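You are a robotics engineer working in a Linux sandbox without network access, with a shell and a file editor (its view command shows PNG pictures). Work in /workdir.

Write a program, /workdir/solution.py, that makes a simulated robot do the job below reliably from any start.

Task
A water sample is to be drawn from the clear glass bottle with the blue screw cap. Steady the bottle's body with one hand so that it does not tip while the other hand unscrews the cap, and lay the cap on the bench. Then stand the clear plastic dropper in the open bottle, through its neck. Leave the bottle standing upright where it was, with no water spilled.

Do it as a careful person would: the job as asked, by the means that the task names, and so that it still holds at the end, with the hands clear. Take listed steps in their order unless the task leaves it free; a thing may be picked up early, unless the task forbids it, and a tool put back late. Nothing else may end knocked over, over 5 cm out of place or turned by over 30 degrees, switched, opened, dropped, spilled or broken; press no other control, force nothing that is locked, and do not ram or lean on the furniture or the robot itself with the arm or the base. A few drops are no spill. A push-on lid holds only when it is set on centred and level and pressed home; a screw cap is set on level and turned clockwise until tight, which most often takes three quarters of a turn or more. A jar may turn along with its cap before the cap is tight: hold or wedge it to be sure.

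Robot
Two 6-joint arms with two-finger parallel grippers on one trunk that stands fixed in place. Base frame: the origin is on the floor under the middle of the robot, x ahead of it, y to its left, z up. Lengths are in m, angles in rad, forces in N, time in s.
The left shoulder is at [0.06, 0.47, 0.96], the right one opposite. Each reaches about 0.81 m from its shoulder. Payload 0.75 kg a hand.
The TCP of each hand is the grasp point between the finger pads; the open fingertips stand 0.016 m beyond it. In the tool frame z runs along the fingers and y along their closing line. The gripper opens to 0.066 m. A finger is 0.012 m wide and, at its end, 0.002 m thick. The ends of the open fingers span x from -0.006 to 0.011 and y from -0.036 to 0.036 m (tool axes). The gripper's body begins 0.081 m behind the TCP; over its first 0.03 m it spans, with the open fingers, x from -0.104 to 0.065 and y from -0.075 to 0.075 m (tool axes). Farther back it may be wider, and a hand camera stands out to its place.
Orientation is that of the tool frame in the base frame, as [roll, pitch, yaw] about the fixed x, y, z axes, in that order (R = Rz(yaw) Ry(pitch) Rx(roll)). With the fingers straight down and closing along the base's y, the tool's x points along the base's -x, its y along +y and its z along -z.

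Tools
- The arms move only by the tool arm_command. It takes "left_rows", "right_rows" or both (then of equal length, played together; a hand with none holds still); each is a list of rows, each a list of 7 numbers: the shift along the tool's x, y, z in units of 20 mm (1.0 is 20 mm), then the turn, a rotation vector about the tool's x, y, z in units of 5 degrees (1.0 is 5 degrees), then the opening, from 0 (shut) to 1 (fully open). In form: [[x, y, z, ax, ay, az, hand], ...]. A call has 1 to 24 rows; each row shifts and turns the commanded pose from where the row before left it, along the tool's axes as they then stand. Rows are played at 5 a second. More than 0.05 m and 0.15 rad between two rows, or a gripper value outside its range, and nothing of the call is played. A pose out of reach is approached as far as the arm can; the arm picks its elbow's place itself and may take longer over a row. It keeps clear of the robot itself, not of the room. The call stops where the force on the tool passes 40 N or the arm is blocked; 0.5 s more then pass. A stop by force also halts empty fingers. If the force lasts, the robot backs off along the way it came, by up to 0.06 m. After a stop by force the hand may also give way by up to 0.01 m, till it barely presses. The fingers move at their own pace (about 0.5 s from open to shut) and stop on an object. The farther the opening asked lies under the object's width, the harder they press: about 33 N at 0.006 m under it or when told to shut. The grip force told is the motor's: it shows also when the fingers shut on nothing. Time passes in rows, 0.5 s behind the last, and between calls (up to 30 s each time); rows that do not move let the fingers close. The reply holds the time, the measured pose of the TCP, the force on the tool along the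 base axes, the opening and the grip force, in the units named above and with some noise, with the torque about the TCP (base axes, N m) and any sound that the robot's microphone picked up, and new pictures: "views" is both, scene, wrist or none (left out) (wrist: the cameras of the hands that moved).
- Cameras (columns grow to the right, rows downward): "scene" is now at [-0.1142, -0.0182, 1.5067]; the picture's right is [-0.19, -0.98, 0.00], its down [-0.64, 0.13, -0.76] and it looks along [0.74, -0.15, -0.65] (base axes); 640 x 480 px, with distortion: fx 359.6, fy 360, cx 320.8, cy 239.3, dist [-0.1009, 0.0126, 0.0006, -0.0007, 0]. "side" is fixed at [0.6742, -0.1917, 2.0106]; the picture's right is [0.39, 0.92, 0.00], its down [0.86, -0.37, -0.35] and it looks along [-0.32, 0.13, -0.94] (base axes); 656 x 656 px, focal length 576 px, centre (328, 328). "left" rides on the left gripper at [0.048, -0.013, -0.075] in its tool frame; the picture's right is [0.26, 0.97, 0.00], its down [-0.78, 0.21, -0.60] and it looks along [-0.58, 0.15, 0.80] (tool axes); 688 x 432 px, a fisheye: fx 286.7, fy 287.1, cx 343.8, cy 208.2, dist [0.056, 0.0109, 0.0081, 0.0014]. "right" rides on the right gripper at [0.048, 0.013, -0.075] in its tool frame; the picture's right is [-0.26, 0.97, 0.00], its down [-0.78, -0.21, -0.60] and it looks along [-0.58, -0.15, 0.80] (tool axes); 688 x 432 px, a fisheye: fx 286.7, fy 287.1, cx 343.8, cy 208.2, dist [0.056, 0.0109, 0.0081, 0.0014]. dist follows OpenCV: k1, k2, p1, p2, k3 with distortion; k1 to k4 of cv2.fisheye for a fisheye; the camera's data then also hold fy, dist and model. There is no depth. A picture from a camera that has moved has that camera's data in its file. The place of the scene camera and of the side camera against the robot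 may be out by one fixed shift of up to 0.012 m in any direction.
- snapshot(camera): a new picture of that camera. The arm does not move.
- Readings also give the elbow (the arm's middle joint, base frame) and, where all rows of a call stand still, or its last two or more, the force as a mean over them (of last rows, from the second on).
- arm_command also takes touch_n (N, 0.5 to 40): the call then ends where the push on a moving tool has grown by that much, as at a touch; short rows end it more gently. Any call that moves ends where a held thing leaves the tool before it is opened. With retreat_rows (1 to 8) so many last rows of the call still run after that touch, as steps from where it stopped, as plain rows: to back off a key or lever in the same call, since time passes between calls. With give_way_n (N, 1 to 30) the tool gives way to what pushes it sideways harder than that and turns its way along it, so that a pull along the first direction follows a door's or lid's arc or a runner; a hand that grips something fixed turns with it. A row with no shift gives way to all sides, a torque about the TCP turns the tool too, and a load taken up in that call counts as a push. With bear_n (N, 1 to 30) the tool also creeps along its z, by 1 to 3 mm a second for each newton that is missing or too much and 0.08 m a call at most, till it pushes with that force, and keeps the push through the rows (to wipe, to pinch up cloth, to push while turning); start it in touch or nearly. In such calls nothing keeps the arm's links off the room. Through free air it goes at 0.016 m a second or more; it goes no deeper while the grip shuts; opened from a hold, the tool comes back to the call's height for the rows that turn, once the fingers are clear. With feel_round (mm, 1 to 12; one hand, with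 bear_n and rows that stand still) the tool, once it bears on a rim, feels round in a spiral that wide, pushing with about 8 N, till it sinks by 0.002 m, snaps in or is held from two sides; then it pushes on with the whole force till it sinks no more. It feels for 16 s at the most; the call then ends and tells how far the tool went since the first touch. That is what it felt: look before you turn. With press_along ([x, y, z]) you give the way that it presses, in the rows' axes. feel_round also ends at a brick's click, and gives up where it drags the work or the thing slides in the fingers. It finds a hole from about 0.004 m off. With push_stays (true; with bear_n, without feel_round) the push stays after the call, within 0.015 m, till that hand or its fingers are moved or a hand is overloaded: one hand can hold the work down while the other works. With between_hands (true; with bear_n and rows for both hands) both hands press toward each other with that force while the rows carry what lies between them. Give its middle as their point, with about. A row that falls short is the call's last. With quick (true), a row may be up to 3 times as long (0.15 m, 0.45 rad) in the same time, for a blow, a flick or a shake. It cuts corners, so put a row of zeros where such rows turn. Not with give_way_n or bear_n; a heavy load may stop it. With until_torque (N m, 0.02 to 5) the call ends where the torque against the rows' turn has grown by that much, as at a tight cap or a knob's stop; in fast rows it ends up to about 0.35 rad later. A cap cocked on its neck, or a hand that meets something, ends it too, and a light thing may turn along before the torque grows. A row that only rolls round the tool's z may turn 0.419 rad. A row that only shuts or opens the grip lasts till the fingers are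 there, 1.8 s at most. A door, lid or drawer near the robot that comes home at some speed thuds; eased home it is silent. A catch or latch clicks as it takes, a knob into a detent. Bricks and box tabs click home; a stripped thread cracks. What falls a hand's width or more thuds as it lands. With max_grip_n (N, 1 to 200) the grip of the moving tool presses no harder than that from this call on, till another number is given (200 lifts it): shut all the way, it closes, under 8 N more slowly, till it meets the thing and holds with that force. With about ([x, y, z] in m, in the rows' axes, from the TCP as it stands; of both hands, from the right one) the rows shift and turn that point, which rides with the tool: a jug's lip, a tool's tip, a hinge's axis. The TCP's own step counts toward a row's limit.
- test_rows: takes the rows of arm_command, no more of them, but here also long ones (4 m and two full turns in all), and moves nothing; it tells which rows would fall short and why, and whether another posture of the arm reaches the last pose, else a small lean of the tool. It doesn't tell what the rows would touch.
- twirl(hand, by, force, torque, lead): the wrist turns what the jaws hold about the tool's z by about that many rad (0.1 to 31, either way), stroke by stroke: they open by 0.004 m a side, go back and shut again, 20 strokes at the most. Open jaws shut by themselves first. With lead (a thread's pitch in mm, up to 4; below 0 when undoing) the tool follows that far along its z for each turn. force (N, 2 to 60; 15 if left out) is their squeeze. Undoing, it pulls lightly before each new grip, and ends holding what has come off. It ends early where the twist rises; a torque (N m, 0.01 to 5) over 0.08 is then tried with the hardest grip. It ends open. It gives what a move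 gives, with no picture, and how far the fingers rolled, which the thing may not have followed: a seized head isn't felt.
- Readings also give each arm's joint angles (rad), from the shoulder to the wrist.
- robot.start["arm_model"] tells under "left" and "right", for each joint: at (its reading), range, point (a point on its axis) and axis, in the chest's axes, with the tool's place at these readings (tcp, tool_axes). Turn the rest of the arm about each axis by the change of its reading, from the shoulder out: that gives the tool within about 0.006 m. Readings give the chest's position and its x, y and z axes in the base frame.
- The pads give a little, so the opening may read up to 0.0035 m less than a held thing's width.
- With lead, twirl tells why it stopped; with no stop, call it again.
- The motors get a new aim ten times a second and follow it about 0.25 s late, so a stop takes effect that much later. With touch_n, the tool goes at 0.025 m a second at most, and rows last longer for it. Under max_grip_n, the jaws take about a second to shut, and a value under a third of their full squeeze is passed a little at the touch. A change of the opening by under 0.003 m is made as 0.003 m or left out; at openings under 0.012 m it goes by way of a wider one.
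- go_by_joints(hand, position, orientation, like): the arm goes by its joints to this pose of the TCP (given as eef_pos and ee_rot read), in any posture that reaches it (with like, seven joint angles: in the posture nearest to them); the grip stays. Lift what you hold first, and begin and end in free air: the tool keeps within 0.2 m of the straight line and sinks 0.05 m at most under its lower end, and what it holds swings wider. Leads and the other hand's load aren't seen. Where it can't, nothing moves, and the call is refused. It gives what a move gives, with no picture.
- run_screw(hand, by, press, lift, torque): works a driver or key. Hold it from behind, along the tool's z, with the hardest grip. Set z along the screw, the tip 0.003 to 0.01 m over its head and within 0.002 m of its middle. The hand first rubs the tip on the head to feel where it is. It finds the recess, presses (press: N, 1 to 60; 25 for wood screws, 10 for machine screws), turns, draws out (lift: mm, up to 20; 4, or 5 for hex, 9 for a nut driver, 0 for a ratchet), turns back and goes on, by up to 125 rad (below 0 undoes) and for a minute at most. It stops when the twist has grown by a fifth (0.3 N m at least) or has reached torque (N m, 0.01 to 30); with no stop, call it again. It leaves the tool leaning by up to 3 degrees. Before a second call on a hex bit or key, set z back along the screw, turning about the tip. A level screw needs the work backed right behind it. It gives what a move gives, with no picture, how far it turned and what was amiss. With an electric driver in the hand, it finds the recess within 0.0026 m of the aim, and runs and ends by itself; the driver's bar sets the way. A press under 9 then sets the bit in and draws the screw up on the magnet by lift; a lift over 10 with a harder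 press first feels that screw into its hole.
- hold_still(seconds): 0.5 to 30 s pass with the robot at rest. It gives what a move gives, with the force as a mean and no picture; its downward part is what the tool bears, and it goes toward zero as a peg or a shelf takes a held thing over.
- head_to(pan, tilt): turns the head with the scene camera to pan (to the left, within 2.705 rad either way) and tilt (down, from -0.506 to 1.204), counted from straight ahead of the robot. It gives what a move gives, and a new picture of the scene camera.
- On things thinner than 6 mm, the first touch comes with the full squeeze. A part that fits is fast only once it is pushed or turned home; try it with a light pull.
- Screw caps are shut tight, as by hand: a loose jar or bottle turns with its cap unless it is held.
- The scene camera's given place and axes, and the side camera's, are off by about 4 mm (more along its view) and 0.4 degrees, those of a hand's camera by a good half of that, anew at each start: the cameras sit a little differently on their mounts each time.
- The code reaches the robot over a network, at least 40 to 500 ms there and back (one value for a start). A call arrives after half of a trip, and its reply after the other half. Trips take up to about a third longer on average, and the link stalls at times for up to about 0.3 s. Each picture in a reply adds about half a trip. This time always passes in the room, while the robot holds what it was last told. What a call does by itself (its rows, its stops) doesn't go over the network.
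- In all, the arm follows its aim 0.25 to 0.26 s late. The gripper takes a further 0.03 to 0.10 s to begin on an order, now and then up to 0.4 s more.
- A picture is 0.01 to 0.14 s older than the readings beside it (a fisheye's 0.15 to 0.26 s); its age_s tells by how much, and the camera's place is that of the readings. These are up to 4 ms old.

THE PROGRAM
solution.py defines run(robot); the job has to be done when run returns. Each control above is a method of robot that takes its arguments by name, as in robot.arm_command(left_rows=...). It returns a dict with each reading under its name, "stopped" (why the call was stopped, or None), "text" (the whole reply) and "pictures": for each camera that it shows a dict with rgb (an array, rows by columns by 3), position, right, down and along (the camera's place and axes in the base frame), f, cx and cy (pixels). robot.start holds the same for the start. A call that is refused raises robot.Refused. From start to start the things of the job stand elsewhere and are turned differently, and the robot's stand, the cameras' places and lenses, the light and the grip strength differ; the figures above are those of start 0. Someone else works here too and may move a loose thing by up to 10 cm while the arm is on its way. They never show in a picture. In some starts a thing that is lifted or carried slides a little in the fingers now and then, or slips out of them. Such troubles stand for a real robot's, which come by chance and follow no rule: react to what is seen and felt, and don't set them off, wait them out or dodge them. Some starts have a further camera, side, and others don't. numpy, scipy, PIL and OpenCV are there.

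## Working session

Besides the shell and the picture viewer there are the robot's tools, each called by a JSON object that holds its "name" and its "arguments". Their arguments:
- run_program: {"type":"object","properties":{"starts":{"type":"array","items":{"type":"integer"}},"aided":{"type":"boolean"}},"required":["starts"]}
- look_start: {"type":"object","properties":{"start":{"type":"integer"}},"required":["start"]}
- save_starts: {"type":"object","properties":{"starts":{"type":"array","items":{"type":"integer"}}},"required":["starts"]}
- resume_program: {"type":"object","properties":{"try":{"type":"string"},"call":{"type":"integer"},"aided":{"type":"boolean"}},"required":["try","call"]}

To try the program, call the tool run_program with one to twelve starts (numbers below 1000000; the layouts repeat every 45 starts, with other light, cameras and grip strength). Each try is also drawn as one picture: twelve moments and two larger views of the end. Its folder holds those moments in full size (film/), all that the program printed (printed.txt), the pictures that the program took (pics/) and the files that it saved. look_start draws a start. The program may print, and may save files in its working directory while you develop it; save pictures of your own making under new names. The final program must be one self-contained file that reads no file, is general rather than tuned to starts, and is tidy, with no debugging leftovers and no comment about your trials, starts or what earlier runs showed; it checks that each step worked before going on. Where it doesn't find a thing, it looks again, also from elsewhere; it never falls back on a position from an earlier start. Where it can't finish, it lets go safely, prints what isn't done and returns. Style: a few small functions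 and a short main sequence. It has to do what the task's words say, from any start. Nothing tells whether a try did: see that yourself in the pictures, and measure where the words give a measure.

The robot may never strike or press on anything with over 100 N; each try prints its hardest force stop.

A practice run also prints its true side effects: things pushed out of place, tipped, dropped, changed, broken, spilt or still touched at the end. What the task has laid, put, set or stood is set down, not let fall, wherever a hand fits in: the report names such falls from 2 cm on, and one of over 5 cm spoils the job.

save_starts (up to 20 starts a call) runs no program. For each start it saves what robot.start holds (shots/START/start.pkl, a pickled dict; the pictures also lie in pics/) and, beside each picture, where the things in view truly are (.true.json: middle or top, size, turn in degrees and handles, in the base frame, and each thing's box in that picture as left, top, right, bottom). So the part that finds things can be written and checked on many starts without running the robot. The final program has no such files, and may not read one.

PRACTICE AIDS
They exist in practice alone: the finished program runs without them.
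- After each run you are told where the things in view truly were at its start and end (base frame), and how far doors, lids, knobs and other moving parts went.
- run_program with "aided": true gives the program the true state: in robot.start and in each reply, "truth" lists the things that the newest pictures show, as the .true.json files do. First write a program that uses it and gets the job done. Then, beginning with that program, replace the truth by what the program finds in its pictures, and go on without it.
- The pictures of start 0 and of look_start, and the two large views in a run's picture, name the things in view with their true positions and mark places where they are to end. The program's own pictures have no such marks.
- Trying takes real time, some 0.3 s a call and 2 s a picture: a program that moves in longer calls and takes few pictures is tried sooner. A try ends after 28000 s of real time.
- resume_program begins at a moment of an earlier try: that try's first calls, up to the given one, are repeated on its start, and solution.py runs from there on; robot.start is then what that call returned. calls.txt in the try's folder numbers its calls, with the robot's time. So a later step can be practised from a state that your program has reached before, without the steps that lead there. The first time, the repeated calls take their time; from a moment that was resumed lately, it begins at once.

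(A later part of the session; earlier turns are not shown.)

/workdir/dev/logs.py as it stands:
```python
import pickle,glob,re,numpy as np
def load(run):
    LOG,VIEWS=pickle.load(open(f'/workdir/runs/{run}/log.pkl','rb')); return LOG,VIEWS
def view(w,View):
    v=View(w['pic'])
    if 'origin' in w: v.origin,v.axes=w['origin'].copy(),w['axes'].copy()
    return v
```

```bash
cd /workdir/dev; cat motion.py plan.py
```

```text
class Rig:
    def __init__(self, robot):
        self.robot, self.state = robot, dict(robot.start)

    def call(self, tool, **arguments):
        reply = getattr(self.robot, tool)(**arguments)
        self.state.update(reply)
        return reply

    def snapshot(self, camera):
        return View(self.call("snapshot", camera=camera)["pictures"][camera])


class Arm:
    def __init__(self, rig, name):
        self.rig, self.name = rig, name
        self.side = 1 if name == "left" else -1
        self.signs = np.array([-self.side, 1, 1, -self.side, 1, -self.side])
        self.shoulder = np.array(rig.state["chest position"]) + rig.state["arm_model"][name]["point"][1]
        self.twist, self.shift = np.eye(3), np.zeros(3)
        self.bias, self.slack = np.zeros(6), np.zeros(6)
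        self.command, self.opening = self.read_pose(), 1.0
        self.mount, self.mount_trust = np.zeros(3), 0.7
        self.check_mount(View(rig.state["pictures"][name]))

    def reading(self, key):
        return self.rig.state[f"{self.name}_{key}"]

    def read_pose(self):
        return np.array(self.reading("eef_pos")), Rotation.from_euler("xyz", self.reading("ee_rot")).as_matrix()

    def as_read(self, p, R):
        read = self.twist.T @ R
        return p - self.shift + HAND * (read - R)[:, 2], read

    def pose(self):
        p, read = self.read_pose()
        R = self.twist @ read
        return p + self.shift + HAND * (R - read)[:, 2], R

    def joints(self):
        return self.refine(np.delete(self.reading("joint angles"), 2) * self.signs, *self.read_pose())

    def bearing(self, point):
        return np.arctan2(*(point - self.shoulder)[1::-1])

    def check_mount(self, view):
        """Finds how far the camera sits off its given place on the hand."""
        p, R = self.read_pose()
        seen, trust = fit_fingers(view, p, R, self.side)
        if self.opening == 1 and trust >= self.mount_trust:
            self.mount, self.mount_trust = (p - seen) @ R, trust

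    def look(self):
        view = self.rig.snapshot(self.name)
        self.check_mount(view)
        twist = view.misalignment(self.twist)
        if np.linalg.norm(rotvec(twist)) < 0.16:
            self.twist = twist
        p, R = self.pose()
        view.origin = p + R @ self.mount + self.twist @ (view.origin - self.read_pose()[0])
        view.axes = view.axes @ self.twist.T
        return view

    def forward(self, q):
        R = rot("z", q[0]) @ rot("y", q[1])
        p = self.shoulder + R @ [0.05955, 0, 0.3]
        R = R @ rot("y", q[2] - np.pi / 2)
        p = p + R[:, 0] * FOREARM
        R = R @ rot("x", q[3]) @ rot("y", q[4]) @ rot("x", q[5])
        return p + R[:, 0] * HAND, R @ rot("y", np.pi / 2)

    def refine(self, q, p, R):
        """Joints next to q for a pose next to its own; the forearm does not roll while the wrist is straight."""
        def miss(q):
            p1, R1 = self.forward(q)
            return np.r_[p - p1, 0.2 * rotvec(R @ R1.T)]
        damping = np.diag([1e-4] * 3 + [1e-4 if abs(q[4]) > 0.12 else 1] + [1e-4] * 2)
        for _ in range(2):
            e = miss(q)
            J = np.stack([(e - miss(q + 1e-5 * d)) / 1e-5 for d in np.eye(6)], 1)
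            q = q + np.linalg.solve(J.T @ J + damping, J.T @ e)
        return q

    def inverse(self, p, R):
        """The joints for a pose; NaN where it is out of reach."""
        p, R = self.as_read(p, R)
        w = p - HAND * R[:, 2] - self.shoulder
        d = np.linalg.norm(w)
        if not 0.1 < d < UPPER_ARM + FOREARM:
            return np.full(6, np.nan)
        lift = np.arccos((UPPER_ARM ** 2 + d * d - FOREARM ** 2) / (2 * UPPER_ARM * d))
        bend = np.arccos((UPPER_ARM ** 2 + FOREARM ** 2 - d * d) / (2 * UPPER_ARM * FOREARM))
        q = [np.arctan2(w[1], w[0]), np.arccos(w[2] / d) - lift - ELBOW_KINK, np.pi - bend + ELBOW_KINK]
        M = (rot("z", q[0]) @ rot("y", q[1] + q[2] - np.pi / 2)).T @ R @ rot("y", -np.pi / 2)
        return np.array([*q, np.arctan2(M[1, 0], -M[2, 0]), np.arccos(M[0, 0].clip(-1, 1)), np.arctan2(*M[0, 1:])])

    def line(self, p, R, step):
        q = self.joints()
        (p0, R0), (p, R) = self.forward(q), self.as_read(p, R)
        turn = rotvec(R0.T @ R)
        n = int(max(np.linalg.norm(p - p0) / step, np.linalg.norm(turn) / (6 * step))) + 1
        path = []
        for s in np.arange(1, n + 1) / n:
            q = np.clip(self.refine(q, p0 + s * (p - p0), R0 @ matrix(s * turn)), JOINT_LOW - 0.05, JOINT_HIGH + 0.05)
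            path.append(q)
        return path

    def rows_to(self, q):
        (p0, R0), (p, R) = self.command, self.forward(q)
        turn = rotvec(R0.T @ R)
        n = int(max(np.linalg.norm(p - p0) / 0.045, np.linalg.norm(turn) / 0.14)) + 1
        self.command = p, R
        return [[*map(float, (R0 @ matrix(turn * i / n)).T @ (p - p0) / n / 0.02),
                 *map(float, np.degrees(turn) / n / 5), self.opening] for i in range(n)]

    def rest(self, count):
        return [[0.0] * 6 + [self.opening]] * count

    def play(self, rows):
        for i in range(0, len(rows), 24):
            reply = self.rig.call("arm_command", **{self.name + "_rows": rows[i:i + 24]})
            if reply["stopped"]:
                self.command, self.slack = self.read_pose(), np.clip(-self.bias / STICTION, -1, 1)
                if "left the tool" in reply["stopped"]:
                    raise Failure(f"what the {self.name} hand held has slipped out")
                return False
            if "out of reach" in reply["text"]:
                self.rebase()
                return False
        return True

    def rebase(self):
        self.command = self.forward(self.joints() + self.bias + STICTION * self.slack)

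    def settle(self, start, learn):
        """Splits the gap between command and joints into their steady sag and their friction."""
        now = self.joints()
        offset = self.refine(now, *self.command) - now
        if learn:
            slid = (np.abs(now - start) > 0.004) & (np.abs(self.slack) > 0.99)
            held = np.clip(self.bias, offset - STICTION, offset + STICTION)
            self.bias = np.clip(np.where(slid, offset - STICTION * self.slack, held), -MOST_SAG, MOST_SAG)
        self.slack = np.clip((offset - self.bias) / STICTION, -1, 1)
        if learn:
            self.rebase()

    def follow(self, path, learn=True):
        start = last = self.joints()
        rows = []
        for q in path:
            moving = np.abs(q - last) > 6e-4
            slack = np.where(moving, np.sign(q - last), self.slack)
            if not rows and np.max(np.abs(slack - self.slack) * STICTION) > 0.008:
                rows += self.rows_to(last + self.bias + STICTION * slack)
            self.slack, last = slack, np.where(moving, q, last)
            rows += self.rows_to(q + self.bias + STICTION * slack)
        done = self.play(rows + self.rest(1))
        if done:
            self.settle(start, learn)
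        return done

    def move(self, p, R, step=0.015, tries=1, learn=True):
        for _ in range(tries):
            if not any(self.follow(self.line(p, R, step), learn) for _ in range(2)):
                raise Failure(f"the {self.name} arm is blocked")
            reached, turned = self.pose()
            if np.linalg.norm(reached - p) < 0.0018 and np.linalg.norm(rotvec(turned @ R.T)) < 0.015:
                break

    def touch_down(self, p, R):
        """Sinks past a pose in small steps; where something stops the hand, takes the push off and says so."""
        path, heights = self.line(p - 0.025 * UP, R, 0.0025), []
        change = path[-1] - self.joints()
        self.slack = np.where(np.abs(change) > 0.003, np.sign(change), self.slack)
        for q in path:
            self.play(self.rows_to(q + self.bias + STICTION * self.slack) + self.rest(1))
            heights.append(self.pose()[0][2])
            if heights[-1] < p[2] - 0.008:
                return False
            if len(heights) >= 6 and heights[-1] > heights[-4] - 0.0013:
                break
        self.slack = np.zeros(6)
        self.play(self.rows_to(self.joints() + self.bias))
        return True

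    def rise(self, z):
        p, R = self.pose()
        if p[2] < z - 0.01:
            self.move(at_height(p, z), R, step=0.01)

    def travel(self, goal):
        """Goes from one posture to another in an arc over the things on the bench."""
        start = self.joints()
        size = np.abs(goal - start).max()
        share = np.linspace(0, 1, int(size / 0.08) + 4)[1:, None]
        arc = min(0.3, 0.15 * size) * np.sin(np.pi * share) * [0, -1, 0, 0, 0, 0]
        if not self.follow(start + share * (goal - start) + arc):
            raise Failure(f"the {self.name} arm is blocked")

    def reach(self, p, R):
        goal = self.inverse(p, R)
        if np.isnan(goal).any():
            raise Failure(f"the {self.name} arm does not reach that far")
        self.travel(goal.clip(JOINT_LOW, JOINT_HIGH))

    def park(self):
        self.travel(PARKED)

    def roll(self, angle):
        count = int(abs(angle) / 0.25) + 1
        self.command = self.command[0], self.command[1] @ rot("z", angle)
        return self.play([[0.0] * 5 + [float(np.degrees(angle) / count / 5), self.opening]] * count)

    def grip(self, width):
        self.opening = float(np.clip(width / FULL_OPENING, 0, 1))
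        any(self.play(self.rest(3)) for _ in range(2))
        return self.reading("width")

    def check_held(self, width, thing):
        if self.reading("width") < width:
            raise Failure(f"the {thing} is not in the hand")


BODY_LEVEL, NECK_LEVEL, HOLD_PITCH, HOLD_DEPTH = BENCH + 0.093, BENCH + 0.124, 0.1, 0.005
HAND_BOXES = np.array([[[-0.012, -0.036, -0.03], [0.014, 0.036, 0.016]],
                       [[-0.022, -0.07, -0.081], [0.025, 0.07, -0.03]],
                       [[-0.104, -0.03, -0.15], [0.065, 0.03, -0.075]],
                       [[-0.04, -0.075, -0.2], [0.04, 0.075, -0.081]]])


def cheapest(options):
    return min(options, key=lambda option: option[0])


def off_segment(points, a, b):
    share = ((points - a) * (b - a))[..., :2].sum(-1) / (apart(a, b) ** 2 + 1e-9)
    return apart(points, a + np.clip(share, 0, 1)[..., None] * (b - a))


def dropper_points(dropper):
    return dropper[0] + np.linspace(-0.0775, 0.0775, 9)[:, None] * level(dropper[1])


def clearance(p, R, bottle):
    heights = np.linspace(0.02, 0.125, 8)
    local = (at_height(bottle, BENCH) + heights[:, None] * UP - p) @ R
    outside = np.maximum(HAND_BOXES[:, :1] - local, local - HAND_BOXES[:, 1:]).clip(0)
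    return (np.linalg.norm(outside, axis=2) - np.interp(heights, [0.085, 0.115], [BOTTLE_RADIUS, 0.02])).min()


def strain(arm, poses):
    """How near a way through these poses comes to the joints' limits or to a straight wrist."""
    path = np.array([arm.inverse(*pose) for pose in poses])
    margin = np.minimum(path - JOINT_LOW, JOINT_HIGH - path)
    if not (margin.min() > 0 and np.all(np.abs(np.diff(path, axis=0)) < 0.9)):
        return np.inf
    cramped = ([0.2, 0.2, 0.5, 0.2, 0.2, 0.2] - margin).max()
    return 3 * max(cramped, 0.3 - path[:, 4].min(), 0) + 0.1 * abs(path[0, 3])


def hold_pose(arm, bottle, back=HOLD_DEPTH, z=NECK_LEVEL, pitch=HOLD_PITCH):
    """The hand lies in the arm's own plane, so that the wrist can pass through straight."""
    askew = np.arctan2(*(arm.twist @ aim(arm.bearing(bottle), HOLD_PITCH))[1::-1, 2]) - arm.bearing(bottle)
    azimuth = arm.bearing(bottle) + askew * (1 - (HAND + back) / apart(bottle, arm.shoulder))
    return at_height(bottle - back * level(azimuth), z), aim(azimuth, pitch)


def lookout_pose(arm, bottle):
    distance = apart(bottle, arm.shoulder)
    far = np.interp(distance, [0.5, 0.72], [0, 1])
    return hold_pose(arm, bottle, max(0.1 + 0.1 * far, distance - 0.52), 1.17 + 0.04 * far, 1.1 - 0.2 * far)


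def survey_pose(arm, point):
    azimuth, pitch = arm.bearing(point), np.interp(apart(point, arm.shoulder), [0.45, 0.75], [np.pi / 2, 0.9])
    return at_height(point - (0.05 + 0.18 / np.tan(pitch)) * level(azimuth), BENCH + 0.19), aim(azimuth, pitch)


def pick_poses(arm, dropper, along, lean, side, turn):
    centre, heading = dropper
    R = matrix(side * level(heading)) @ aim(heading + turn, np.pi / 2 - lean)
    grip = centre + along * level(heading) - GRIP_DEPTH * R[:, 2]
    return [(grip + 0.17 * UP - 0.07 * level(arm.bearing(grip)), R), (grip - 0.06 * R[:, 2], R), (grip, R)]


def cap_poses(arm, place):
    azimuth = arm.bearing(place)
    R, p = aim(azimuth, np.pi / 2), at_height(place, BENCH + 0.02)
    above = at_height(p - max(apart(p, arm.shoulder) - 0.45, 0) * level(azimuth), 1.1)
    return [(above, R), (p + 0.04 * UP, R), (p, R)]


def insert_poses(arm, bottle, lean, swing, seat=None):
    """Poses that hang the dropper plumb over the mouth and lower it in."""
    R = aim(arm.bearing(bottle) + swing, lean, np.pi)
    grip, axis = seat or (GRIP_DEPTH * UP, -UP @ R)
    R = matrix(np.cross(UP, R @ axis)) @ R
    return [(at_height(bottle, MOUTH_LEVEL + z) - R @ grip, R) for z in (0.18, 0.158, 0.093, 0.014)]


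def plan_spot(arms, bench, bottle, dropper):
    options = [(np.inf, None, None, None, None)]
    spots = np.vstack([bottle, grid([0.42, 0, CAP_LEVEL], [0.1, 0.26], 0.01).reshape(-1, 3)])
    for (twister, holder), spot in product((arms, arms[::-1]), spots):
        carrier = holder if apart([bottle, spot], holder.shoulder).max() < 0.72 else twister
        stretch = max(apart(spot, twister.shoulder) - 0.478, apart(spot, holder.shoulder) - 0.76,
                      apart(bottle, carrier.shoulder) - 0.74)
        if stretch < 0.025 and apart(spot, twister.shoulder) > 0.43:
            room = bench.value(bench.room, np.linspace(bottle, spot, 20))
            crowding = 3 * (np.linspace(min(room[0], 0.06), 0.06, 20) - room).max().clip(0)
            crowding += (0.065 - off_segment(dropper_points(dropper), bottle, spot).min()).clip(0)
            effort = apart(bottle, spot) + apart(spot, holder.shoulder) / 2 + 0.25 * (carrier is twister)
            options.append((effort + 20 * (crowding + max(stretch, 0)), spot, carrier, holder, twister))
    return cheapest(options)[1:]


def plan_cap_place(arm, bench, bottle, home, dropper):
    """A free place off the dropper, off the bottle's way home and off the hand's way to the bottle."""
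    places = grid([0.42, 0, BENCH], [0.16, 0.4], 0.01).reshape(-1, 3)
    to_hand, room = arm.shoulder if apart(bottle, home) > 0.03 else bottle, bench.value(bench.room, places)
    lack = np.max([apart(places, arm.shoulder) - 0.52, 0.05 - room,
                   0.14 - apart(places, bottle), 0.1 - off_segment(places, bottle, home),
                   0.09 - off_segment(places, bottle, to_hand), 0.09 - off_segment(places, home, to_hand),
                   0.1 - apart(places[:, None], dropper_points(dropper)).min(1)], axis=0)
    return places[(20 * lack.clip(0) + 3 * (0.08 - room).clip(0) + apart(places, bottle)).argmin()]


def plan_insert(arm, bottle, lean):
    return min((strain(arm, insert_poses(arm, bottle, lean, swing)) + 0.2 * abs(swing), swing)
               for swing in (-0.9, -0.6, -0.35, 0.35, 0.6, 0.9))


def pick_strain(arm, dropper, bottle, grip):
    poses = pick_poses(arm, dropper, *grip)
    cost = strain(arm, poses)
    if np.isfinite(cost):
        way = np.vstack([np.linspace(poses[0][0], poses[1][0], 4), poses[2][0]])
        cost += 100 * max(0.022 - min(clearance(p, poses[0][1], bottle) for p in way), 0)
    return cost + 2 * abs(grip[2])


def plan_pick(arms, dropper, bottle):
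    options = []
    for arm, lean in product(arms, (0.0, 0.17, 0.35, 0.52, 0.7)):
        ahead = plan_insert(arm, bottle, lean)[0] + 0.6 * abs(lean - 0.15)
        grips = [(BULB_GRIP, lean, side, 0) for side in (0, -0.15, 0.15)]
        options += [(ahead + pick_strain(arm, dropper, bottle, grip), arm, grip) for grip in grips]
    return cheapest(options)


def plan_fetch(arms, dropper, bottle):
    grips = product((-0.055, -0.02, 0.015), (0.0, 0.25, 0.5, 0.7), (0, -0.15, 0.15, -0.3, 0.3), (0, np.pi))
    return cheapest([(pick_strain(arm, dropper, bottle, grip) + 3 * abs(grip[0] + 0.055) + 0.2 * grip[1], arm, grip)
                     for grip in grips for arm in arms])


def plan_lay(arms, arm, grip, bench, dropper, bottle, cap):
    """The nearest place to lay the dropper from which it can be taken for the bottle."""
    centre, heading = dropper
    moves = product(grid(centre, 0.24, 0.03).reshape(-1, 3), np.arange(-2, 2.1, 0.4))
    options = [(np.inf, None)]
    for place, turn in sorted(moves, key=lambda move: apart(move[0], centre) + 0.08 * abs(move[1])):
        way = [(centre + s * (place - centre), heading + s * turn) for s in np.linspace(0, 1, 6)]
        points = np.array([dropper_points(step) for step in way])
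        if bench.value(bench.room, points[-1]).min() < 0.025 or apart(points[-1], cap).min() < 0.065 \
                or apart(points[1:], bottle).min() < 0.06:
            continue
        poses = [pick_poses(arm, step, *grip)[2] for step in way]
        cost = strain(arm, poses) - strain(arm, poses[:1]) + pick_strain(arm, way[-1], bottle, grip) - 2 * abs(grip[2])
        if cost < 0.8 and min(clearance(*pose, bottle) for pose in poses[1:]) > 0.015:
            options.append((max(cost, plan_pick(arms, way[-1], bottle)[0]), way[-1]))
            if options[-1][0] < 0.4:
                break
    return cheapest(options)[1]
```

```bash
cd /workdir/dev; cat job.py; cat dev_tail.py; cat faults.py
```

```text
class Job:
    def __init__(self, robot):
        self.rig = Rig(robot)
        self.arms = [Arm(self.rig, "left"), Arm(self.rig, "right")]
        self.bench = self.bottle = self.dropper = self.cap = None
        self.home = self.first_seen = self.roles = self.keeper = self.load = None
        self.capped, self.dropped, self.decoys = True, False, []

    def head_views(self):
        for pan, tilt in (self.rig.robot.start["head pan, tilt"], (0.35, 0.8), (-0.35, 0.8), (0.0, 0.72)):
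            yield View(self.rig.call("head_to", pan=pan, tilt=tilt)["pictures"]["scene"])

    def bottle_in(self, view, guess, reach):
        found, score = locate(view, capped_marks if self.capped else open_marks, guess, reach)
        return found if score > (0.45 if self.capped else 0.3 if np.max(reach) < 0.05 else 0.42) else None

    def dropper_in(self, view, centre, reach, heading=None, decoys=()):
        def allowed(points):
            off_decoys = np.all([apart(points, decoy) > 0.06 for decoy in decoys], axis=0)
            return self.bench.value(self.bench.bare, points) & off_decoys & ~view.behind_bottle(points, self.bottle)
        score, found = spot_dropper(view, centre, reach, heading, allowed)
        return found if score > (0.38 if heading is None else 0.27) else None

    def find_bottle(self):
        for view in self.head_views():
            found = None if self.capped else self.bottle_in(view, self.bottle, 0.045)
            if found is None:
                found = self.bottle_in(view, np.array([0.5, 0, CAP_LEVEL]), [0.26, 0.38])
            if found is not None:
                self.bottle = at_height(found, CAP_LEVEL)
                self.bench = self.bench or Bench(view, self.bottle)
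                return
        if self.home is None:
            raise Failure("the bottle is not in sight")
        carrier = self.roles[1]
        carrier.reach(*lookout_pose(carrier, self.bottle))
        self.sight_bottle(carrier, 0.045)
        carrier.park()
        self.bottle = self.bottle + self.first_seen - self.home

    def find_dropper(self):
        """Where the head does not see it, the hands are to look where it was last, or else behind the bottle."""
        areas = [(self.dropper[0], 0.12)] if self.dropper else []
        for view in self.head_views():
            for area in areas + [(np.array([0.45, 0, DROPPER_LEVEL]), [0.2, 0.36])]:
                found = self.dropper_in(view, *area, decoys=self.decoys)
                if found:
                    self.dropper = found
                    return
        self.dropper, self.decoys = self.dropper or [at_height(self.bottle + [0.1, 0, 0], DROPPER_LEVEL), 0.0], []

    def sight_bottle(self, arm, reach):
        """From above, the bottle also tells the hand's true height; from its own level, only the way to it."""
        view = arm.look()
        found = self.bottle_in(view, self.bottle, reach)
        if found is None:
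            raise Failure("the bottle is not where it was seen")
        if view.origin[2] > MOUTH_LEVEL + 0.02:
            arm.shift[2] += CAP_LEVEL - found[2]
        else:
            found = view.origin + (found - view.origin) * apart(self.bottle, view.origin) / apart(found, view.origin)
        self.bottle = at_height(found, CAP_LEVEL)

    def take_bottle(self, arm):
        self.leave_bottle()
        arm.reach(*lookout_pose(arm, self.bottle))
        self.sight_bottle(arm, 0.045)
        for back, z, pitch, reach in ((0.1, 1.1, 0.7, 0.02), (0.06, NECK_LEVEL - 0.008, HOLD_PITCH, 0.012)):
            arm.move(*hold_pose(arm, self.bottle, back, z, pitch), tries=2)
            if self.capped:
                self.sight_bottle(arm, reach)
            else:
                arm.look()
        self.keeper = arm
        self.grip_neck(self.bottle)

    def held_bottle(self):
        p, R = self.keeper.pose()
        return at_height(p + HOLD_DEPTH * R[:, 2], CAP_LEVEL)

    def grip_neck(self, place):
        self.keeper.grip(FULL_OPENING)
        self.keeper.move(*hold_pose(self.keeper, place), step=0.008, tries=2)
        if not 0.03 < self.keeper.grip(0) < 0.052:
            raise Failure("the bottle's neck is not in the hand")
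        self.bottle = self.held_bottle()

    def grip_body(self):
        """The body is wider than the hand opens, so the fingers bear down on its upper end and shut there."""
        arm = self.keeper
        for z in BODY_LEVEL - np.array([0, 0.005, 0.01]):
            arm.grip(0.064)
            arm.move(*hold_pose(arm, self.bottle, z=BODY_LEVEL + 0.02), step=0.004, tries=2)
            arm.move(*hold_pose(arm, self.bottle, z=z), step=0.003, learn=False)
            if arm.grip(0) > 0.06:
                return
        raise Failure("the bottle's body is not in the hand")

    def carry_bottle(self, goal):
        """Lifts the bottle by its neck and stands it at the goal, or short of it as soon as it slides in the fingers."""
        arm, length = self.keeper, apart(self.bottle, goal)
        if length < 0.012:
            return
        z, width = arm.pose()[0][2], arm.reading("width")
        for place in np.linspace(self.bottle, goal, int(length / 0.03) + 2):
            arm.move(*hold_pose(arm, place, z=z + 0.018), step=0.006, tries=2)
            slid = abs(arm.reading("width") - width) > 0.0006 or arm.pose()[0][2] > z + 0.026
            if slid:
                break
        arm.touch_down(*hold_pose(arm, place, z=z))
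        self.bottle = self.held_bottle()
        if slid:
            raise Failure("the bottle slid in the fingers")

    def leave_bottle(self):
        if self.keeper is not None:
            arm, self.bottle, self.keeper = self.keeper, self.held_bottle(), None
            arm.grip(FULL_OPENING)
            arm.rise(NECK_LEVEL)
            arm.move(*hold_pose(arm, self.bottle, 0.06), step=0.008)
            arm.move(*hold_pose(arm, self.bottle, 0.12, 1.13, 0.7))
            arm.park()

    def centre_over_cap(self, arm, roll):
        azimuth = arm.bearing(self.bottle)
        arm.reach(at_height(self.bottle - 0.07 * level(azimuth), 1.13), aim(azimuth, np.pi / 2))
        self.sight_bottle(arm, 0.045)
        arm.move(at_height(self.bottle, 1.085), aim(azimuth, np.pi / 2, roll), step=0.025, tries=2)
        self.sight_bottle(arm, 0.02)
        arm.move(at_height(self.bottle, CAP_LEVEL + 0.01), aim(azimuth, np.pi / 2, roll), step=0.01, tries=3)

    def cap_lifts_off(self, arm):
        (p, R), held = arm.pose(), self.keeper.pose()[0]
        arm.move(p + 0.015 * UP, R, step=0.004, learn=False)
        if arm.reading("width") > 0.04 and (arm.pose()[0] - p - self.keeper.pose()[0] + held)[2] > 0.009:
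            return True
        arm.grip(0.058)
        arm.move(p, R, step=0.004, tries=3)
        return False

    def unscrew(self, arm):
        self.centre_over_cap(arm, STROKE / 2 - 1.2 * arm.side)
        for stroke in range(12):
            if not 0.04 < arm.grip(0) < 0.052:
                raise Failure("the cap is not in the hand")
            arm.roll(-STROKE)
            self.keeper.check_held(0.05, "bottle")
            if stroke >= 3 and self.cap_lifts_off(arm):
                return
            arm.grip(0.058)
            arm.roll(STROKE)
        raise Failure("the cap does not come off")

    def open_bottle(self):
        """Brings the bottle within reach of both hands, takes its cap off and stands it back."""
        if not self.capped:
            return
        self.find_bottle()
        if self.home is None:
            self.find_dropper()
            self.first_seen, self.roles = self.bottle, plan_spot(self.arms, self.bench, self.bottle, self.dropper)
        spot, carrier, holder, twister = self.roles
        self.take_bottle(carrier)
        if self.home is None:
            self.home = self.bottle
        self.carry_bottle(spot)
        if holder is not carrier:
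            self.take_bottle(holder)
        self.grip_body()
        self.unscrew(twister)
        self.capped, self.cap = False, plan_cap_place(twister, self.bench, self.bottle, self.home, self.dropper)
        self.load = twister, cap_poses(twister, self.cap)
        p, R = twister.pose()
        twister.move(p + 0.03 * UP, R, step=0.006)
        twister.move(p + 0.05 * UP - 0.11 * level(twister.bearing(p)), aim(twister.bearing(p), np.pi / 2))
        if holder is carrier:
            self.grip_neck(self.held_bottle())
            self.carry_bottle(self.home)
        self.leave_bottle()

    def set_down(self):
        """Lays what a hand holds at the place that is kept for it."""
        arm, (above, near, down) = self.load
        if arm.reading("width") > 0.003:
            arm.move(*near, step=0.02, tries=2)
            arm.move(down[0] + 0.012 * UP, down[1], step=0.01, tries=3)
            arm.touch_down(*down)
        self.load, self.dropped = None, arm.reading("width") < 0.003
        if not self.dropped:
            arm.grip(arm.reading("width") + 0.024)
            arm.move(*near, step=0.01)
        arm.move(*above)
        arm.grip(FULL_OPENING)
        arm.park()

    def take_up_cap(self):
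        for view in self.head_views():
            cap, score = locate(view, cap_marks, np.array([0.45, 0, BENCH + CAP_HEIGHT / 2]), [0.22, 0.4])
            if score > 0.6:
                break
        else:
            raise Failure("the cap is not in sight")
        self.cap, arm = cap, min(self.arms, key=lambda arm: apart(cap, arm.shoulder))
        if strain(arm, cap_poses(arm, cap)) > 1.5 or clearance(*cap_poses(arm, cap)[2], self.bottle) < 0.02:
            raise Failure("the cap lies out of reach")
        arm.reach(*survey_pose(arm, cap))
        cap, score = locate(arm.look(), cap_marks, cap, 0.045)
        if score < 0.45:
            raise Failure("the cap is not where it was seen")
        above, near, (p, R) = cap_poses(arm, cap)
        arm.reach(*above)
        arm.move(*near, tries=2)
        arm.move(p, R, step=0.008, tries=2)
        arm.grip(0)
        self.cap = plan_cap_place(arm, self.bench, self.bottle, self.home, self.dropper)
        self.load = arm, cap_poses(arm, self.cap)
        arm.move(*above)

    def lay_cap(self):
        if self.dropped:
            self.take_up_cap()
        if self.load:
            self.load[0].move(*self.load[1][0], step=0.02)
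            self.set_down()
        if self.capped or self.dropped:
            raise Failure("the cap is not in the hand")

    def bottle_off_home(self):
        self.find_bottle()
        return apart(self.bottle, self.first_seen) if self.home is not None else 0

    def return_bottle(self):
        if self.bottle_off_home() > 0.025:
            self.take_bottle(self.roles[1])
            self.carry_bottle(self.home)
            self.leave_bottle()
            if self.bottle_off_home() > 0.04:
                raise Failure("the bottle does not stand where it was")

    def survey_dropper(self, arm):
        """Looks at the dropper from above; tells whether it lies as it was thought to."""
        centre, heading = self.dropper
        arm.reach(*survey_pose(arm, centre))
        view = arm.look()
        self.dropper = self.dropper_in(view, centre, 0.12) or self.dropper_in(view, centre, 0.035, heading)
        if self.dropper is None:
            self.decoys.append(centre)
            raise Failure("the dropper is not where it was seen")
        return apart(self.dropper[0], centre) < 0.045 and np.cos(self.dropper[1] - heading) > 0.97

    def pick_dropper(self, arm, grip):
        above, near, _ = pick_poses(arm, self.dropper, *grip)
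        arm.reach(*above)
        arm.move(*near, tries=2)
        found = self.dropper_in(arm.look(), self.dropper[0], 0.02, self.dropper[1])
        if found is None:
            raise Failure("the dropper is not where it was seen")
        self.dropper, self.load = found, (arm, pick_poses(arm, found, *grip))
        p, R = self.load[1][2]
        arm.grip(0.036)
        arm.move(p + 0.012 * UP, R, step=0.01, tries=3)
        arm.touch_down(p, R)
        arm.grip(0)
        arm.move(p + 0.04 * UP, R, step=0.008)
        arm.check_held(0.009 if grip[0] == BULB_GRIP else 0.003, "dropper")

    def take_dropper(self):
        """Takes the dropper by its bulb; where it lies badly for that, a hand first lays it anew."""
        self.find_dropper()
        for patience in np.arange(1, 4, 0.4):
            cost, arm, grip = plan_pick(self.arms, self.dropper, self.bottle)
            if cost > patience:
                _, arm, grip = plan_fetch(self.arms, self.dropper, self.bottle)
            if not self.survey_dropper(arm):
                arm.park()
                continue
            self.pick_dropper(arm, grip)
            if cost <= patience:
                arm.move(*self.load[1][0])
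                return arm, grip[1]
            place = plan_lay(self.arms, arm, grip, self.bench, self.dropper, self.bottle, self.cap)
            self.load = arm, pick_poses(arm, place or self.dropper, *grip)
            self.set_down()
            self.find_dropper()
        raise Failure("the dropper cannot be taken by its bulb")

    def aim_dropper(self, arm, lean, swing):
        """Looks from beside the bottle for its mouth, and for how the dropper sits in the fingers."""
        (grips, axes, oddness), scores, sightings = seats(lean), [], 0
        for aside in (0.04, 0.06, 0.03, 0.0, 0.05, 0.03):
            p, R = insert_poses(arm, self.bottle, lean, swing)[0]
            arm.move(p - aside * arm.side * R[:, 1], R, tries=2)
            arm.check_held(0.003, "dropper")
            view = arm.look()
            scores.append(held_score(view, *arm.pose(), grips, axes))
            found = self.bottle_in(view, self.bottle, 0.045)
            if found is not None:
                self.bottle, sightings = at_height(found, CAP_LEVEL), sightings + 1
            if sightings == 3:
                best = (np.mean(scores[-3:], axis=0) - oddness).argmax()
                return grips[best], axes[best]
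        raise Failure("the bottle is not where it was seen")

    def stem_in_mouth(self, arm):
        view = arm.look()
        mouth = self.bottle_in(view, self.bottle, 0.012)
        return mouth is not None and paled_rim(view, mouth, 0) > 0.005 > paled_rim(view, mouth, np.pi)

    def stand_dropper(self):
        if self.capped:
            raise Failure("the bottle is not open")
        self.find_bottle()
        arm, lean = self.take_dropper()
        swing = plan_insert(arm, self.bottle, lean)[1]
        arm.reach(*insert_poses(arm, self.bottle, lean, swing)[0])
        for short in (0.004, 0.01, -0.002):
            seat = self.aim_dropper(arm, lean, swing)
            target = self.bottle - short * level(arm.bearing(self.bottle) + swing)
            above, over, halfway, (p, R) = insert_poses(arm, target, lean, swing, seat)
            arm.move(*over, step=0.006, tries=2)
            arm.look()
            arm.move(*over, step=0.006, tries=2)
            if not arm.touch_down(*halfway) and self.stem_in_mouth(arm):
                break
            arm.move(*above, step=0.01)
        else:
            raise Failure("the dropper misses the mouth")
        arm.move(p, R, step=0.006, tries=2)
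        self.load = None
        arm.grip(0.04)
        arm.move(p + 0.04 * UP - 0.03 * R[:, 2], R, step=0.008)
        arm.move(p + 0.12 * UP - 0.06 * R[:, 2], R)
        arm.park()

    def let_go(self):
        self.leave_bottle()
        if self.load:
            arm, poses = self.load
            if np.linalg.norm(arm.pose()[0] - poses[1][0]) > 0.07:
                arm.rise(1.1 if arm.pose()[1][2, 2] < -0.7 else 1.22)
                arm.reach(*poses[0])
            self.set_down()
        for arm in self.arms:
            if np.abs(arm.joints() - PARKED).max() > 0.2:
                arm.grip(FULL_OPENING)
                arm.rise(1.12)
                arm.park()

    def attempt(self, step):
        """Does a step; after any trouble, puts down what is held and begins it anew."""
        for _ in range(8):
            if succeeds(step):
                return True
            any(succeeds(self.let_go) for _ in range(3))
        return False


def succeeds(step):
    try:
        step()
    except Failure as failure:
        print(f"Trouble: {failure}.")
        return False
    return True


def run(robot):
    job = Job(robot)
    steps = [("unscrew the cap", job.open_bottle), ("lay the cap on the bench", job.lay_cap),
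             ("stand the bottle where it was", job.return_bottle), ("stand the dropper in the bottle", job.stand_dropper),
             ("leave the bottle upright in its place", job.return_bottle)]
    undone = [name for name, step in steps if not job.attempt(step)]
    if undone:
        print("Not done:", "; ".join(undone))


import pickle,builtins,traceback
_dbg=open('dbg.txt','w')
def print(*a,**k): builtins.print(*a,**k,file=_dbg,flush=True)
np.set_printoptions(precision=3, suppress=True, linewidth=220)
LOG=[]; TRUE={}; VIEWS=[]
_call=Rig.call
def call(self,tool,**k):
    r=_call(self,tool,**k); LOG.append((tool,k,{a:b for a,b in r.items() if a!='pictures'}))
    for t in r.get('truth',[]) or []:
        o=TRUE.get(t['name'])
        if o and t['name'] in ('cap','dropper','lab bottle','sponge') and np.linalg.norm(np.subtract(o['centre'],t['centre']))>0.01: print(f'[{len(LOG)}]      ~~',t['name'],o['centre'],'->',t['centre'],t.get('yaw'),t.get('tilt'))
        TRUE[t['name']]=t
    if r.get('stopped'): print(f'[{len(LOG)}] STOP',tool,r['stopped'][:90])
    if 'out of reach' in r.get('text',''): print(f'[{len(LOG)}] REACH',[l for l in r['text'].split('\n') if 'out of reach' in l])
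    if 'sound' in r.get('text','') or 'heard' in r.get('text',''): print(f'[{len(LOG)}] SOUND',[l for l in r['text'].split('\n') if 'sound' in l or 'heard' in l])
    if tool in('snapshot','head_to'):
        VIEWS.append(dict(n=len(LOG),cam=k.get('camera','scene'),pic=list(r['pictures'].values())[0],truth={t['name']:t for t in r.get('truth',[]) or []},known=dict(TRUE)))
    return r
Rig.call=call
def note(a,tag='',p=None,R=None):
    p1,R1=a.pose(); e='' if p is None else 'err %s %s'%(np.round((p1-p)*1e3,1),np.round(np.degrees(rotvec(R1@R.T)),1))
    print(f"[{len(LOG)}] {a.name[0]} {tag}",p1,e,'w',a.reading('width'),'F',np.round(a.reading('contact_force')).astype(int),'b',np.round(a.bias*1e3).astype(int),'t',a.rig.state['time'])
def wrap(cls,name,after):
    f=getattr(cls,name)
    def g(self,*a,**k):
        r=f(self,*a,**k); after(self,r,*a,**k); return r
    setattr(cls,name,g)
def tr(*names): return ' '.join(f"{n} {TRUE[n]['centre']} yaw {TRUE[n].get('yaw')} tilt {TRUE[n].get('tilt')};" for n in names if n in TRUE)
wrap(Arm,'move',lambda s,r,p,R,*a,**k:note(s,'mv',p,R))
wrap(Arm,'travel',lambda s,r,q:(note(s,'travel'),print('      dq',np.round((s.joints()-q)*1e3))))
wrap(Arm,'grip',lambda s,r,w:print(f'[{len(LOG)}]   {s.name[0]} grip {w:.3f} -> {r}'))
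wrap(Arm,'look',lambda s,v:VIEWS[-1].update(origin=v.origin.copy(),axes=v.axes.copy(),pose=s.pose(),width=s.reading('width')))
wrap(Arm,'touch_down',lambda s,r,p,R:(print('   TOUCH',r,'%.1f'%((s.pose()[0][2]-p[2])*1e3)),show_tip() if p[2]>1.1 else None))
wrap(Job,'sight_bottle',lambda s,r,arm,*a,**k:print(f'[{len(LOG)}]   bottle',s.bottle,'mount',arm.mount*1e3,'shift %.1f'%(arm.shift[2]*1e3),'twist',np.round(np.degrees(rotvec(arm.twist)),1),tr('lab bottle')))
wrap(Job,'dropper_in',lambda s,r,*a,**k:print(f'[{len(LOG)}]   dropper',r and (r[0],round(np.degrees(r[1]))),tr('dropper')))
def show_tip():
    d=TRUE.get('dropper'); b=TRUE.get('lab bottle')
    if d and b:
        y,t=np.radians([d['yaw'],d['tilt']]); ax=np.array([np.cos(y)*abs(np.cos(t)),np.sin(y)*abs(np.cos(t)),-np.sin(t)])
        tip=np.array(d['centre'])+0.0775*ax
        print('      TIP',np.round((tip-at_height(b['centre'],MOUTH_LEVEL))*1e3),'BULB',np.round((tip-0.13*ax-at_height(b['centre'],MOUTH_LEVEL))*1e3),tr('dropper','lab bottle'))
def fwrap(name,after):
    f=globals()[name]
    def g(*a,**k):
        r=f(*a,**k); after(r,*a,**k); return r
    globals()[name]=g
fwrap('locate',lambda r,*a:print('   locate %.2f'%r[1],r[0]))
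fwrap('spot_dropper',lambda r,*a:print('   dropper score %.2f'%r[0]))
fwrap('paled_rim',lambda r,*a:print('   PALE',a[2],r))
fwrap('plan_spot',lambda r,*a:print('PLAN spot',r[0],r[1].name,r[2].name))
fwrap('plan_fetch',lambda r,*a:print('PLAN fetch',r[0],r[1].name,r[2]))
fwrap('plan_lay',lambda r,*a:print('PLAN lay',r))
fwrap('plan_cap_place',lambda r,*a:print('PLAN cap',r))
fwrap('held_score',lambda r,v,p,R,g,ax:print('      SEAT1 swing %.0f yaw %.1f score %.0f'%(np.degrees(np.arctan2(ax[r.argmax(),2],-ax[r.argmax(),0])),np.degrees(ax[r.argmax(),1]),r.max())))
wrap(Job,'aim_dropper',lambda s,r,arm,lean,swing:print('      SEAT lean %.2f pivot %.0f yaw %.1f aside %.0f'%(lean,np.degrees(np.arctan2(r[1][2],-r[1][0])-lean),np.degrees(r[1][1]),r[0][1]*1e3)))
wrap(Job,'pick_dropper',lambda s,r,arm,grip:print('PICKED',arm.name,grip,arm.reading('width')))
wrap(Job,'stem_in_mouth',lambda s,r,arm:(print('   GUARD',r),show_tip()))
wrap(Job,'carry_bottle',lambda s,r,g:print('CARRIED',s.bottle,tr('lab bottle')))
wrap(Job,'grip_body',lambda s,r:print('BODY',s.keeper.reading('width'),s.keeper.pose()[0][2]))
_td=Arm.touch_down
def td(self,p,R):
    if p[2]>1.1: show_tip()
    return _td(self,p,R)
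Arm.touch_down=td
wrap(Job,'__init__',lambda s,r,robot:globals().update(JOB=s))
_run=run
def run(robot):
    try: (globals().get('experiment') or _run)(robot)
    except Exception as e: print(traceback.format_exc()); builtins.print('EXC',len(LOG),repr(e))
    finally: pickle.dump((LOG,VIEWS),open('log.pkl','wb'))

rng=np.random.default_rng()
ONCE=set()
def first(k):
    if k in ONCE: return False
    ONCE.add(k); return True
_lay=Job.lay_cap
def lay(self):
    if self.load and first('cap'):
        arm=self.load[0]; p,R=arm.pose(); s=rng.uniform(0.3,1); q,R1=self.load[1][0]
        arm.move(p+s*(q-p),R1); print('FAULT drop cap',s)
        try: arm.grip(0.055)
        finally: arm.grip(0)
    return _lay(self)
Job.lay_cap=lay
_aim=Job.aim_dropper
def aimd(self,arm,lean,swing):
    r=_aim(self,arm,lean,swing)
    if first('aim'):
        e=rng.uniform(0.012,0.021)*level(np.array(rng.uniform(0,6.28))); print('FAULT aim',e*1e3); self.bottle=self.bottle+e
    return r
Job.aim_dropper=aimd
_bi=Job.bottle_in; COUNT={'b':0,'d':0}
def bi(self,view,*a):
    if not self.capped and not view.fisheye and COUNT['b']<8: COUNT['b']+=1; print('FAULT head blind to bottle'); return None
    return _bi(self,view,*a)
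Job.bottle_in=bi
_di=Job.dropper_in
def di(self,view,*a,**k):
    if not self.capped and not view.fisheye and COUNT['d']<8: COUNT['d']+=1; print('FAULT head blind to dropper'); return None
    return _di(self,view,*a,**k)
Job.dropper_in=di
```

```bash
cd /workdir/dev; for f in head vision motion plan job dev_tail; do cp $f.py ${f}_v7.py; done; cat t62.py; cat t61.py; head -20 t62_0.txt; ls ../runs; cat t10.py
```

```text
import sys,glob,re,time,pickle
from logs import *
exec(open('head.py').read()+open('vision.py').read())
np.set_printoptions(precision=2,suppress=True,linewidth=200,sign=' ')
part=int(sys.argv[1]); out=[]
for path in sorted(glob.glob('/workdir/runs/01[5-9]_*'))[part::2]:
    run=path.split('/')[-1]; LOG,V=load(run); txt=open(path+'/dbg.txt').read()
    ns=sorted(set(int(m) for m in re.findall(r'\[(\d+)\]   dropper ',txt)))
    b0=[w for w in V if w['cam']=='scene'][0]; sv=View(b0['pic']); B=at_height(locate(sv,capped_marks,np.array([0.5,0,CAP_LEVEL]),[0.26,0.38])[0],CAP_LEVEL); bench=Bench(sv,B)
    cnt=0
    for w in V:
        if w['n'] not in ns or 'origin' not in w: continue
        d=w['known']['dropper']; c=at_height(d['centre'],DROPPER_LEVEL); h=np.radians(d['yaw'])
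        if apart(w['pose'][0],c)>0.13 or cnt>=4: continue
        cnt+=1; v=view(w,View); bot=at_height(w['known']['lab bottle']['centre'],CAP_LEVEL); survey=w['pose'][0][2]>1.05
        ok=lambda p:bench.value(bench.bare,p)&~v.behind_bottle(p,bot)
        res=[]
        for k in (0.3,0.6,1.0,2.0):
            cc=np.log(v.colour); t=np.maximum(cc[...,2]-cc[...,0]-k*np.maximum(cc.mean(2),-0.4),-0.5); v.tint=lambda t=t:t
            s,(p,a)=spot_dropper(v,c,0.03,h,ok)
            seg=lambda P:np.abs((P-p)@level(a+np.pi/2))>0.015
            nul=spot_dropper(v,c,0.12,None,lambda P:ok(P)&(seg(P)|(apart(P,p)>0.095)))[0] if survey else 0
            res.append((s,nul,*((p-c)@np.array([level(h),level(h+np.pi/2)]).T*1e3),np.degrees((a-h+np.pi)%(2*np.pi)-np.pi)))
        res=np.array(res); clip=(w['pic']['rgb'].max(2)>250).mean()
        print(run[4:].ljust(8),run[:3],w['n'],'S' if survey else 'n','clip %.2f'%clip,res[:,0],res[:,1],np.round(res[:,2]),np.round(res[:,3]),flush=True); out.append((run,w['n'],survey,clip,res))
pickle.dump(out,open('t62_%d.pkl'%part,'wb'))
import sys
from logs import *
from mont import mont
exec(open('head.py').read()+open('vision.py').read())
LOG,V=load('019_start55'); ims=[]
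for n in (146,183):
    w=[w for w in V if w['n']==n][0]; v=view(w,View); ims.append(w['pic']['rgb'][...,::-1].copy())
    t=v.tint(); ims.append(cv2.cvtColor(np.clip(128+t*900,0,255).astype(np.uint8),cv2.COLOR_GRAY2BGR))
mont(ims,'../v/a.jpg',2,1.1)
start0   015 208 n clip 0.00 [ 0.47  0.5   0.52  0.51] [ 0.  0.  0.  0.] [-0. -2. -2. -2.] [-20. -19. -19. -19.]
start0   015 235 S clip 0.00 [ 0.68  0.71  0.71  0.53] [ 0.29  0.4   0.37  0.58] [ 2.  2.  4.  2.] [-0. -0. -0. -0.]
start0   015 238 n clip 0.00 [ 0.71  0.74  0.71  0.66] [ 0.  0.  0.  0.] [-0. -0. -0. 14.] [-2. -2. -2. -4.]
start11  015 283 S clip 0.00 [ 0.71  0.79  0.84  0.89] [ 0.12  0.14  0.31  0.62] [ 0.  0.  0.  0.] [ 7.  7.  7.  7.]
start11  015 287 n clip 0.00 [ 0.75  0.8   0.83  0.86] [ 0.  0.  0.  0.] [-6. -2. -2. -3.] [ 9.  8.  8.  9.]
start18  015 194 S clip 0.00 [ 0.84  0.9   0.93  0.91] [ 0.15  0.21  0.31  0.73] [ 3.  3.  3.  7.] [-7. -7. -7. -5.]
start18  015 197 n clip 0.00 [ 0.88  0.88  0.87  0.84] [ 0.  0.  0.  0.] [ 0.  0. -2. -2.] [ 0.  0. -2. -2.]
start18  015 222 S clip 0.00 [ 0.64  0.62  0.52  0.41] [ 0.15  0.19  0.38  0.68] [ 9.  9.  1. -2.] [-4. -4. -4. -0.]
start18  015 226 n clip 0.00 [ 0.7   0.65  0.41  0.71] [ 0.  0.  0.  0.] [ 2.  0. -5.  4.] [-2. -2. -3. -7.]
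start21  015 126 S clip 0.00 [ 0.67  0.73  0.78  0.84] [ 0.23  0.27  0.35  0.63] [ 4.  4.  6.  6.] [-4. -4. -4. -4.]
start21  015 129 n clip 0.00 [ 0.3   0.34  0.39  0.52] [ 0.  0.  0.  0.] [-18.   7.   4.  10.] [ 19.  19.  22.  22.]
start21  015 145 S clip 0.00 [ 0.71  0.79  0.85  0.91] [ 0.1   0.25  0.33  0.75] [-1. -1. -1. -1.] [ 6.  6.  6.  6.]
start21  015 148 n clip 0.01 [ 0.73  0.81  0.86  0.92] [ 0.  0.  0.  0.] [-0. -2. -6. -6.] [  8.   9.  10.  10.]
start23  015 103 S clip 0.00 [ 0.74  0.74  0.64  0.76] [ 0.15  0.18  0.34  0.65] [ 8.  8.  5.  7.] [ 2.  2.  1.  0.]
start23  015 107 n clip 0.00 [ 0.73  0.75  0.68  0.66] [ 0.  0.  0.  0.] [ 5.  2.  5.  0.] [ 4.  3.  4.  0.]
start23  015 163 S clip 0.00 [ 0.72  0.72  0.59  0.6 ] [ 0.13  0.16  0.41  0.65] [-12. -12.  -4.  30.] [ 0.  0. -0. -1.]
start23  015 168 n clip 0.00 [ 0.74  0.73  0.6   0.64] [ 0.  0.  0.  0.] [-13. -10. -14.  -9.] [ 2.  1.  1. -0.]
start11  016 156 S clip 0.00 [ 0.7   0.78  0.83  0.88] [ 0.14  0.13  0.29  0.63] [ 1.  1.  4.  4.] [ 9.  9.  9.  9.]
start11  016 160 n clip 0.00 [ 0.75  0.8   0.82  0.82] [ 0.  0.  0.  0.] [-3. -3. -3. -3.] [ 9.  9.  9.  9.]
start20  016 134 S clip 0.00 [ 0.69  0.69  0.66  0.5 ] [ 0.16  0.27  0.34  0.57] [-2. -2.  3.  3.] [ 1.  1.  0.  0.]
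004_start4
005_start0
005_start3
006_start14
007_start1
007_start2
008_start0
008_start1
008_start2
009_start1
009_start2
009_start3
009_start5
009_start6
009_start8
010_start3
010_start6
010_start8
011_start0
011_start1
011_start10
011_start11
011_start2
011_start3
011_start4
011_start5
011_start6
011_start7
011_start8
011_start9
012_start7
013_start0
013_start10
013_start11
013_start12
013_start13
013_start14
013_start2
013_start5
013_start6
013_start7
013_start8
013_start9
014_start0
014_start10
014_start11
014_start12
014_start14
014_start15
014_start16
014_start2
014_start5
014_start6
014_start8
014_start9
015_start0
015_start10
015_start11
015_start17
015_start18
015_start19
015_start2
015_start20
015_start21
015_start22
015_start23
015_start5
016_start11
016_start2
016_start20
016_start22
016_start23
016_start24
016_start25
016_start26
016_start27
016_start28
016_start29
016_start30
017_start31
017_start32
017_start33
017_start34
017_start35
017_start36
017_start37
017_start38
017_start39
017_start40
017_start41
017_start42
018_start11
018_start25
018_start26
018_start36
018_start43
018_start44
018_start46
018_start48
018_start49
018_start50
018_start51
018_start52
019_start53
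019_start54
019_start55
019_start56
019_start57
019_start58
019_start59
019_start60
019_start61
019_start62
import time
exec(''.join(open(f).read() for f in 'head.py vision.py motion.py plan.py'.split()))
from data import *
from mont import mont
class Rb: pass
np.set_printoptions(precision=2,suppress=True,linewidth=200)
ims=[]
for i in range(45):
    s,th=start(i); rb=Rb(); rb.start=s; rig=Rig(rb); arms=[Arm(rig,'left'),Arm(rig,'right')]
    v=View(s['pictures']['scene']); d=th['dropper']; B=at_height(locate(v,capped_marks,np.array([0.5,0,CAP_LEVEL]),[0.26,0.38])[0],CAP_LEVEL); b=Bench(v,B)
    D=(at_height(d['centre'],DROPPER_LEVEL),np.radians(d['yaw'])); t=time.time()
    B=at_height(th['lab bottle']['centre'],CAP_LEVEL)
    spot,K,H,T=plan_spot(arms,b,B,D); cap=plan_cap_place(T,b,B if K is H else spot,B,D)
    c,a,g=plan_pick(arms,D,B); D2=None; txt='%.2f %s %s'%(c,a.name[0],g[1:3])
    if c>0.8:
        c,a,g=plan_fetch(arms,D,B); D2=plan_lay(arms,a,g,b,D,B,cap); txt+=' | fetch %.2f %s %s'%(c,a.name[0],np.round(g,3))
        if D2 is not None: c,a,g=plan_pick(arms,D2,B); txt+=' -> %.2f %s %s'%(c,a.name[0],g[1:3])
        else: txt+=' NONE'
    print(i,'K',K.name[0],'H',H.name[0],txt,'t %.1f'%(time.time()-t))
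    pts=grid([0.48,0.02,BENCH],[0.28,0.40],0.0025)
    im=(v.sample(v.rgb,pts)[:,:,::-1]*(0.6+0.4*(b.value(b.room,pts)>0))[...,None]).astype(np.uint8).copy()
    q=lambda p:tuple(np.round((np.array(p)[:2]-pts[0,0,:2])/0.0025).astype(int)[::-1])
    for DD,col in((D,(0,0,255)),(D2,(255,0,255))):
        if DD is not None: P=dropper_points(DD); cv2.line(im,q(P[0]),q(P[-1]),col,2); cv2.line(im,q(P[0]),q(P[2]),col,5)
    cv2.circle(im,q(B),14,(255,0,0),2); cv2.circle(im,q(spot),14,(0,160,0) if K is H else (0,140,255),2); cv2.line(im,q(B),q(spot),(0,160,0)); cv2.circle(im,q(cap),9,(255,0,0),-1)
    im=im[::-1,::-1].copy(); cv2.putText(im,str(i),(5,20),0,0.7,(0,255,255),2); ims.append(im)
mont(ims,'../v/a.jpg',7,0.85)
```

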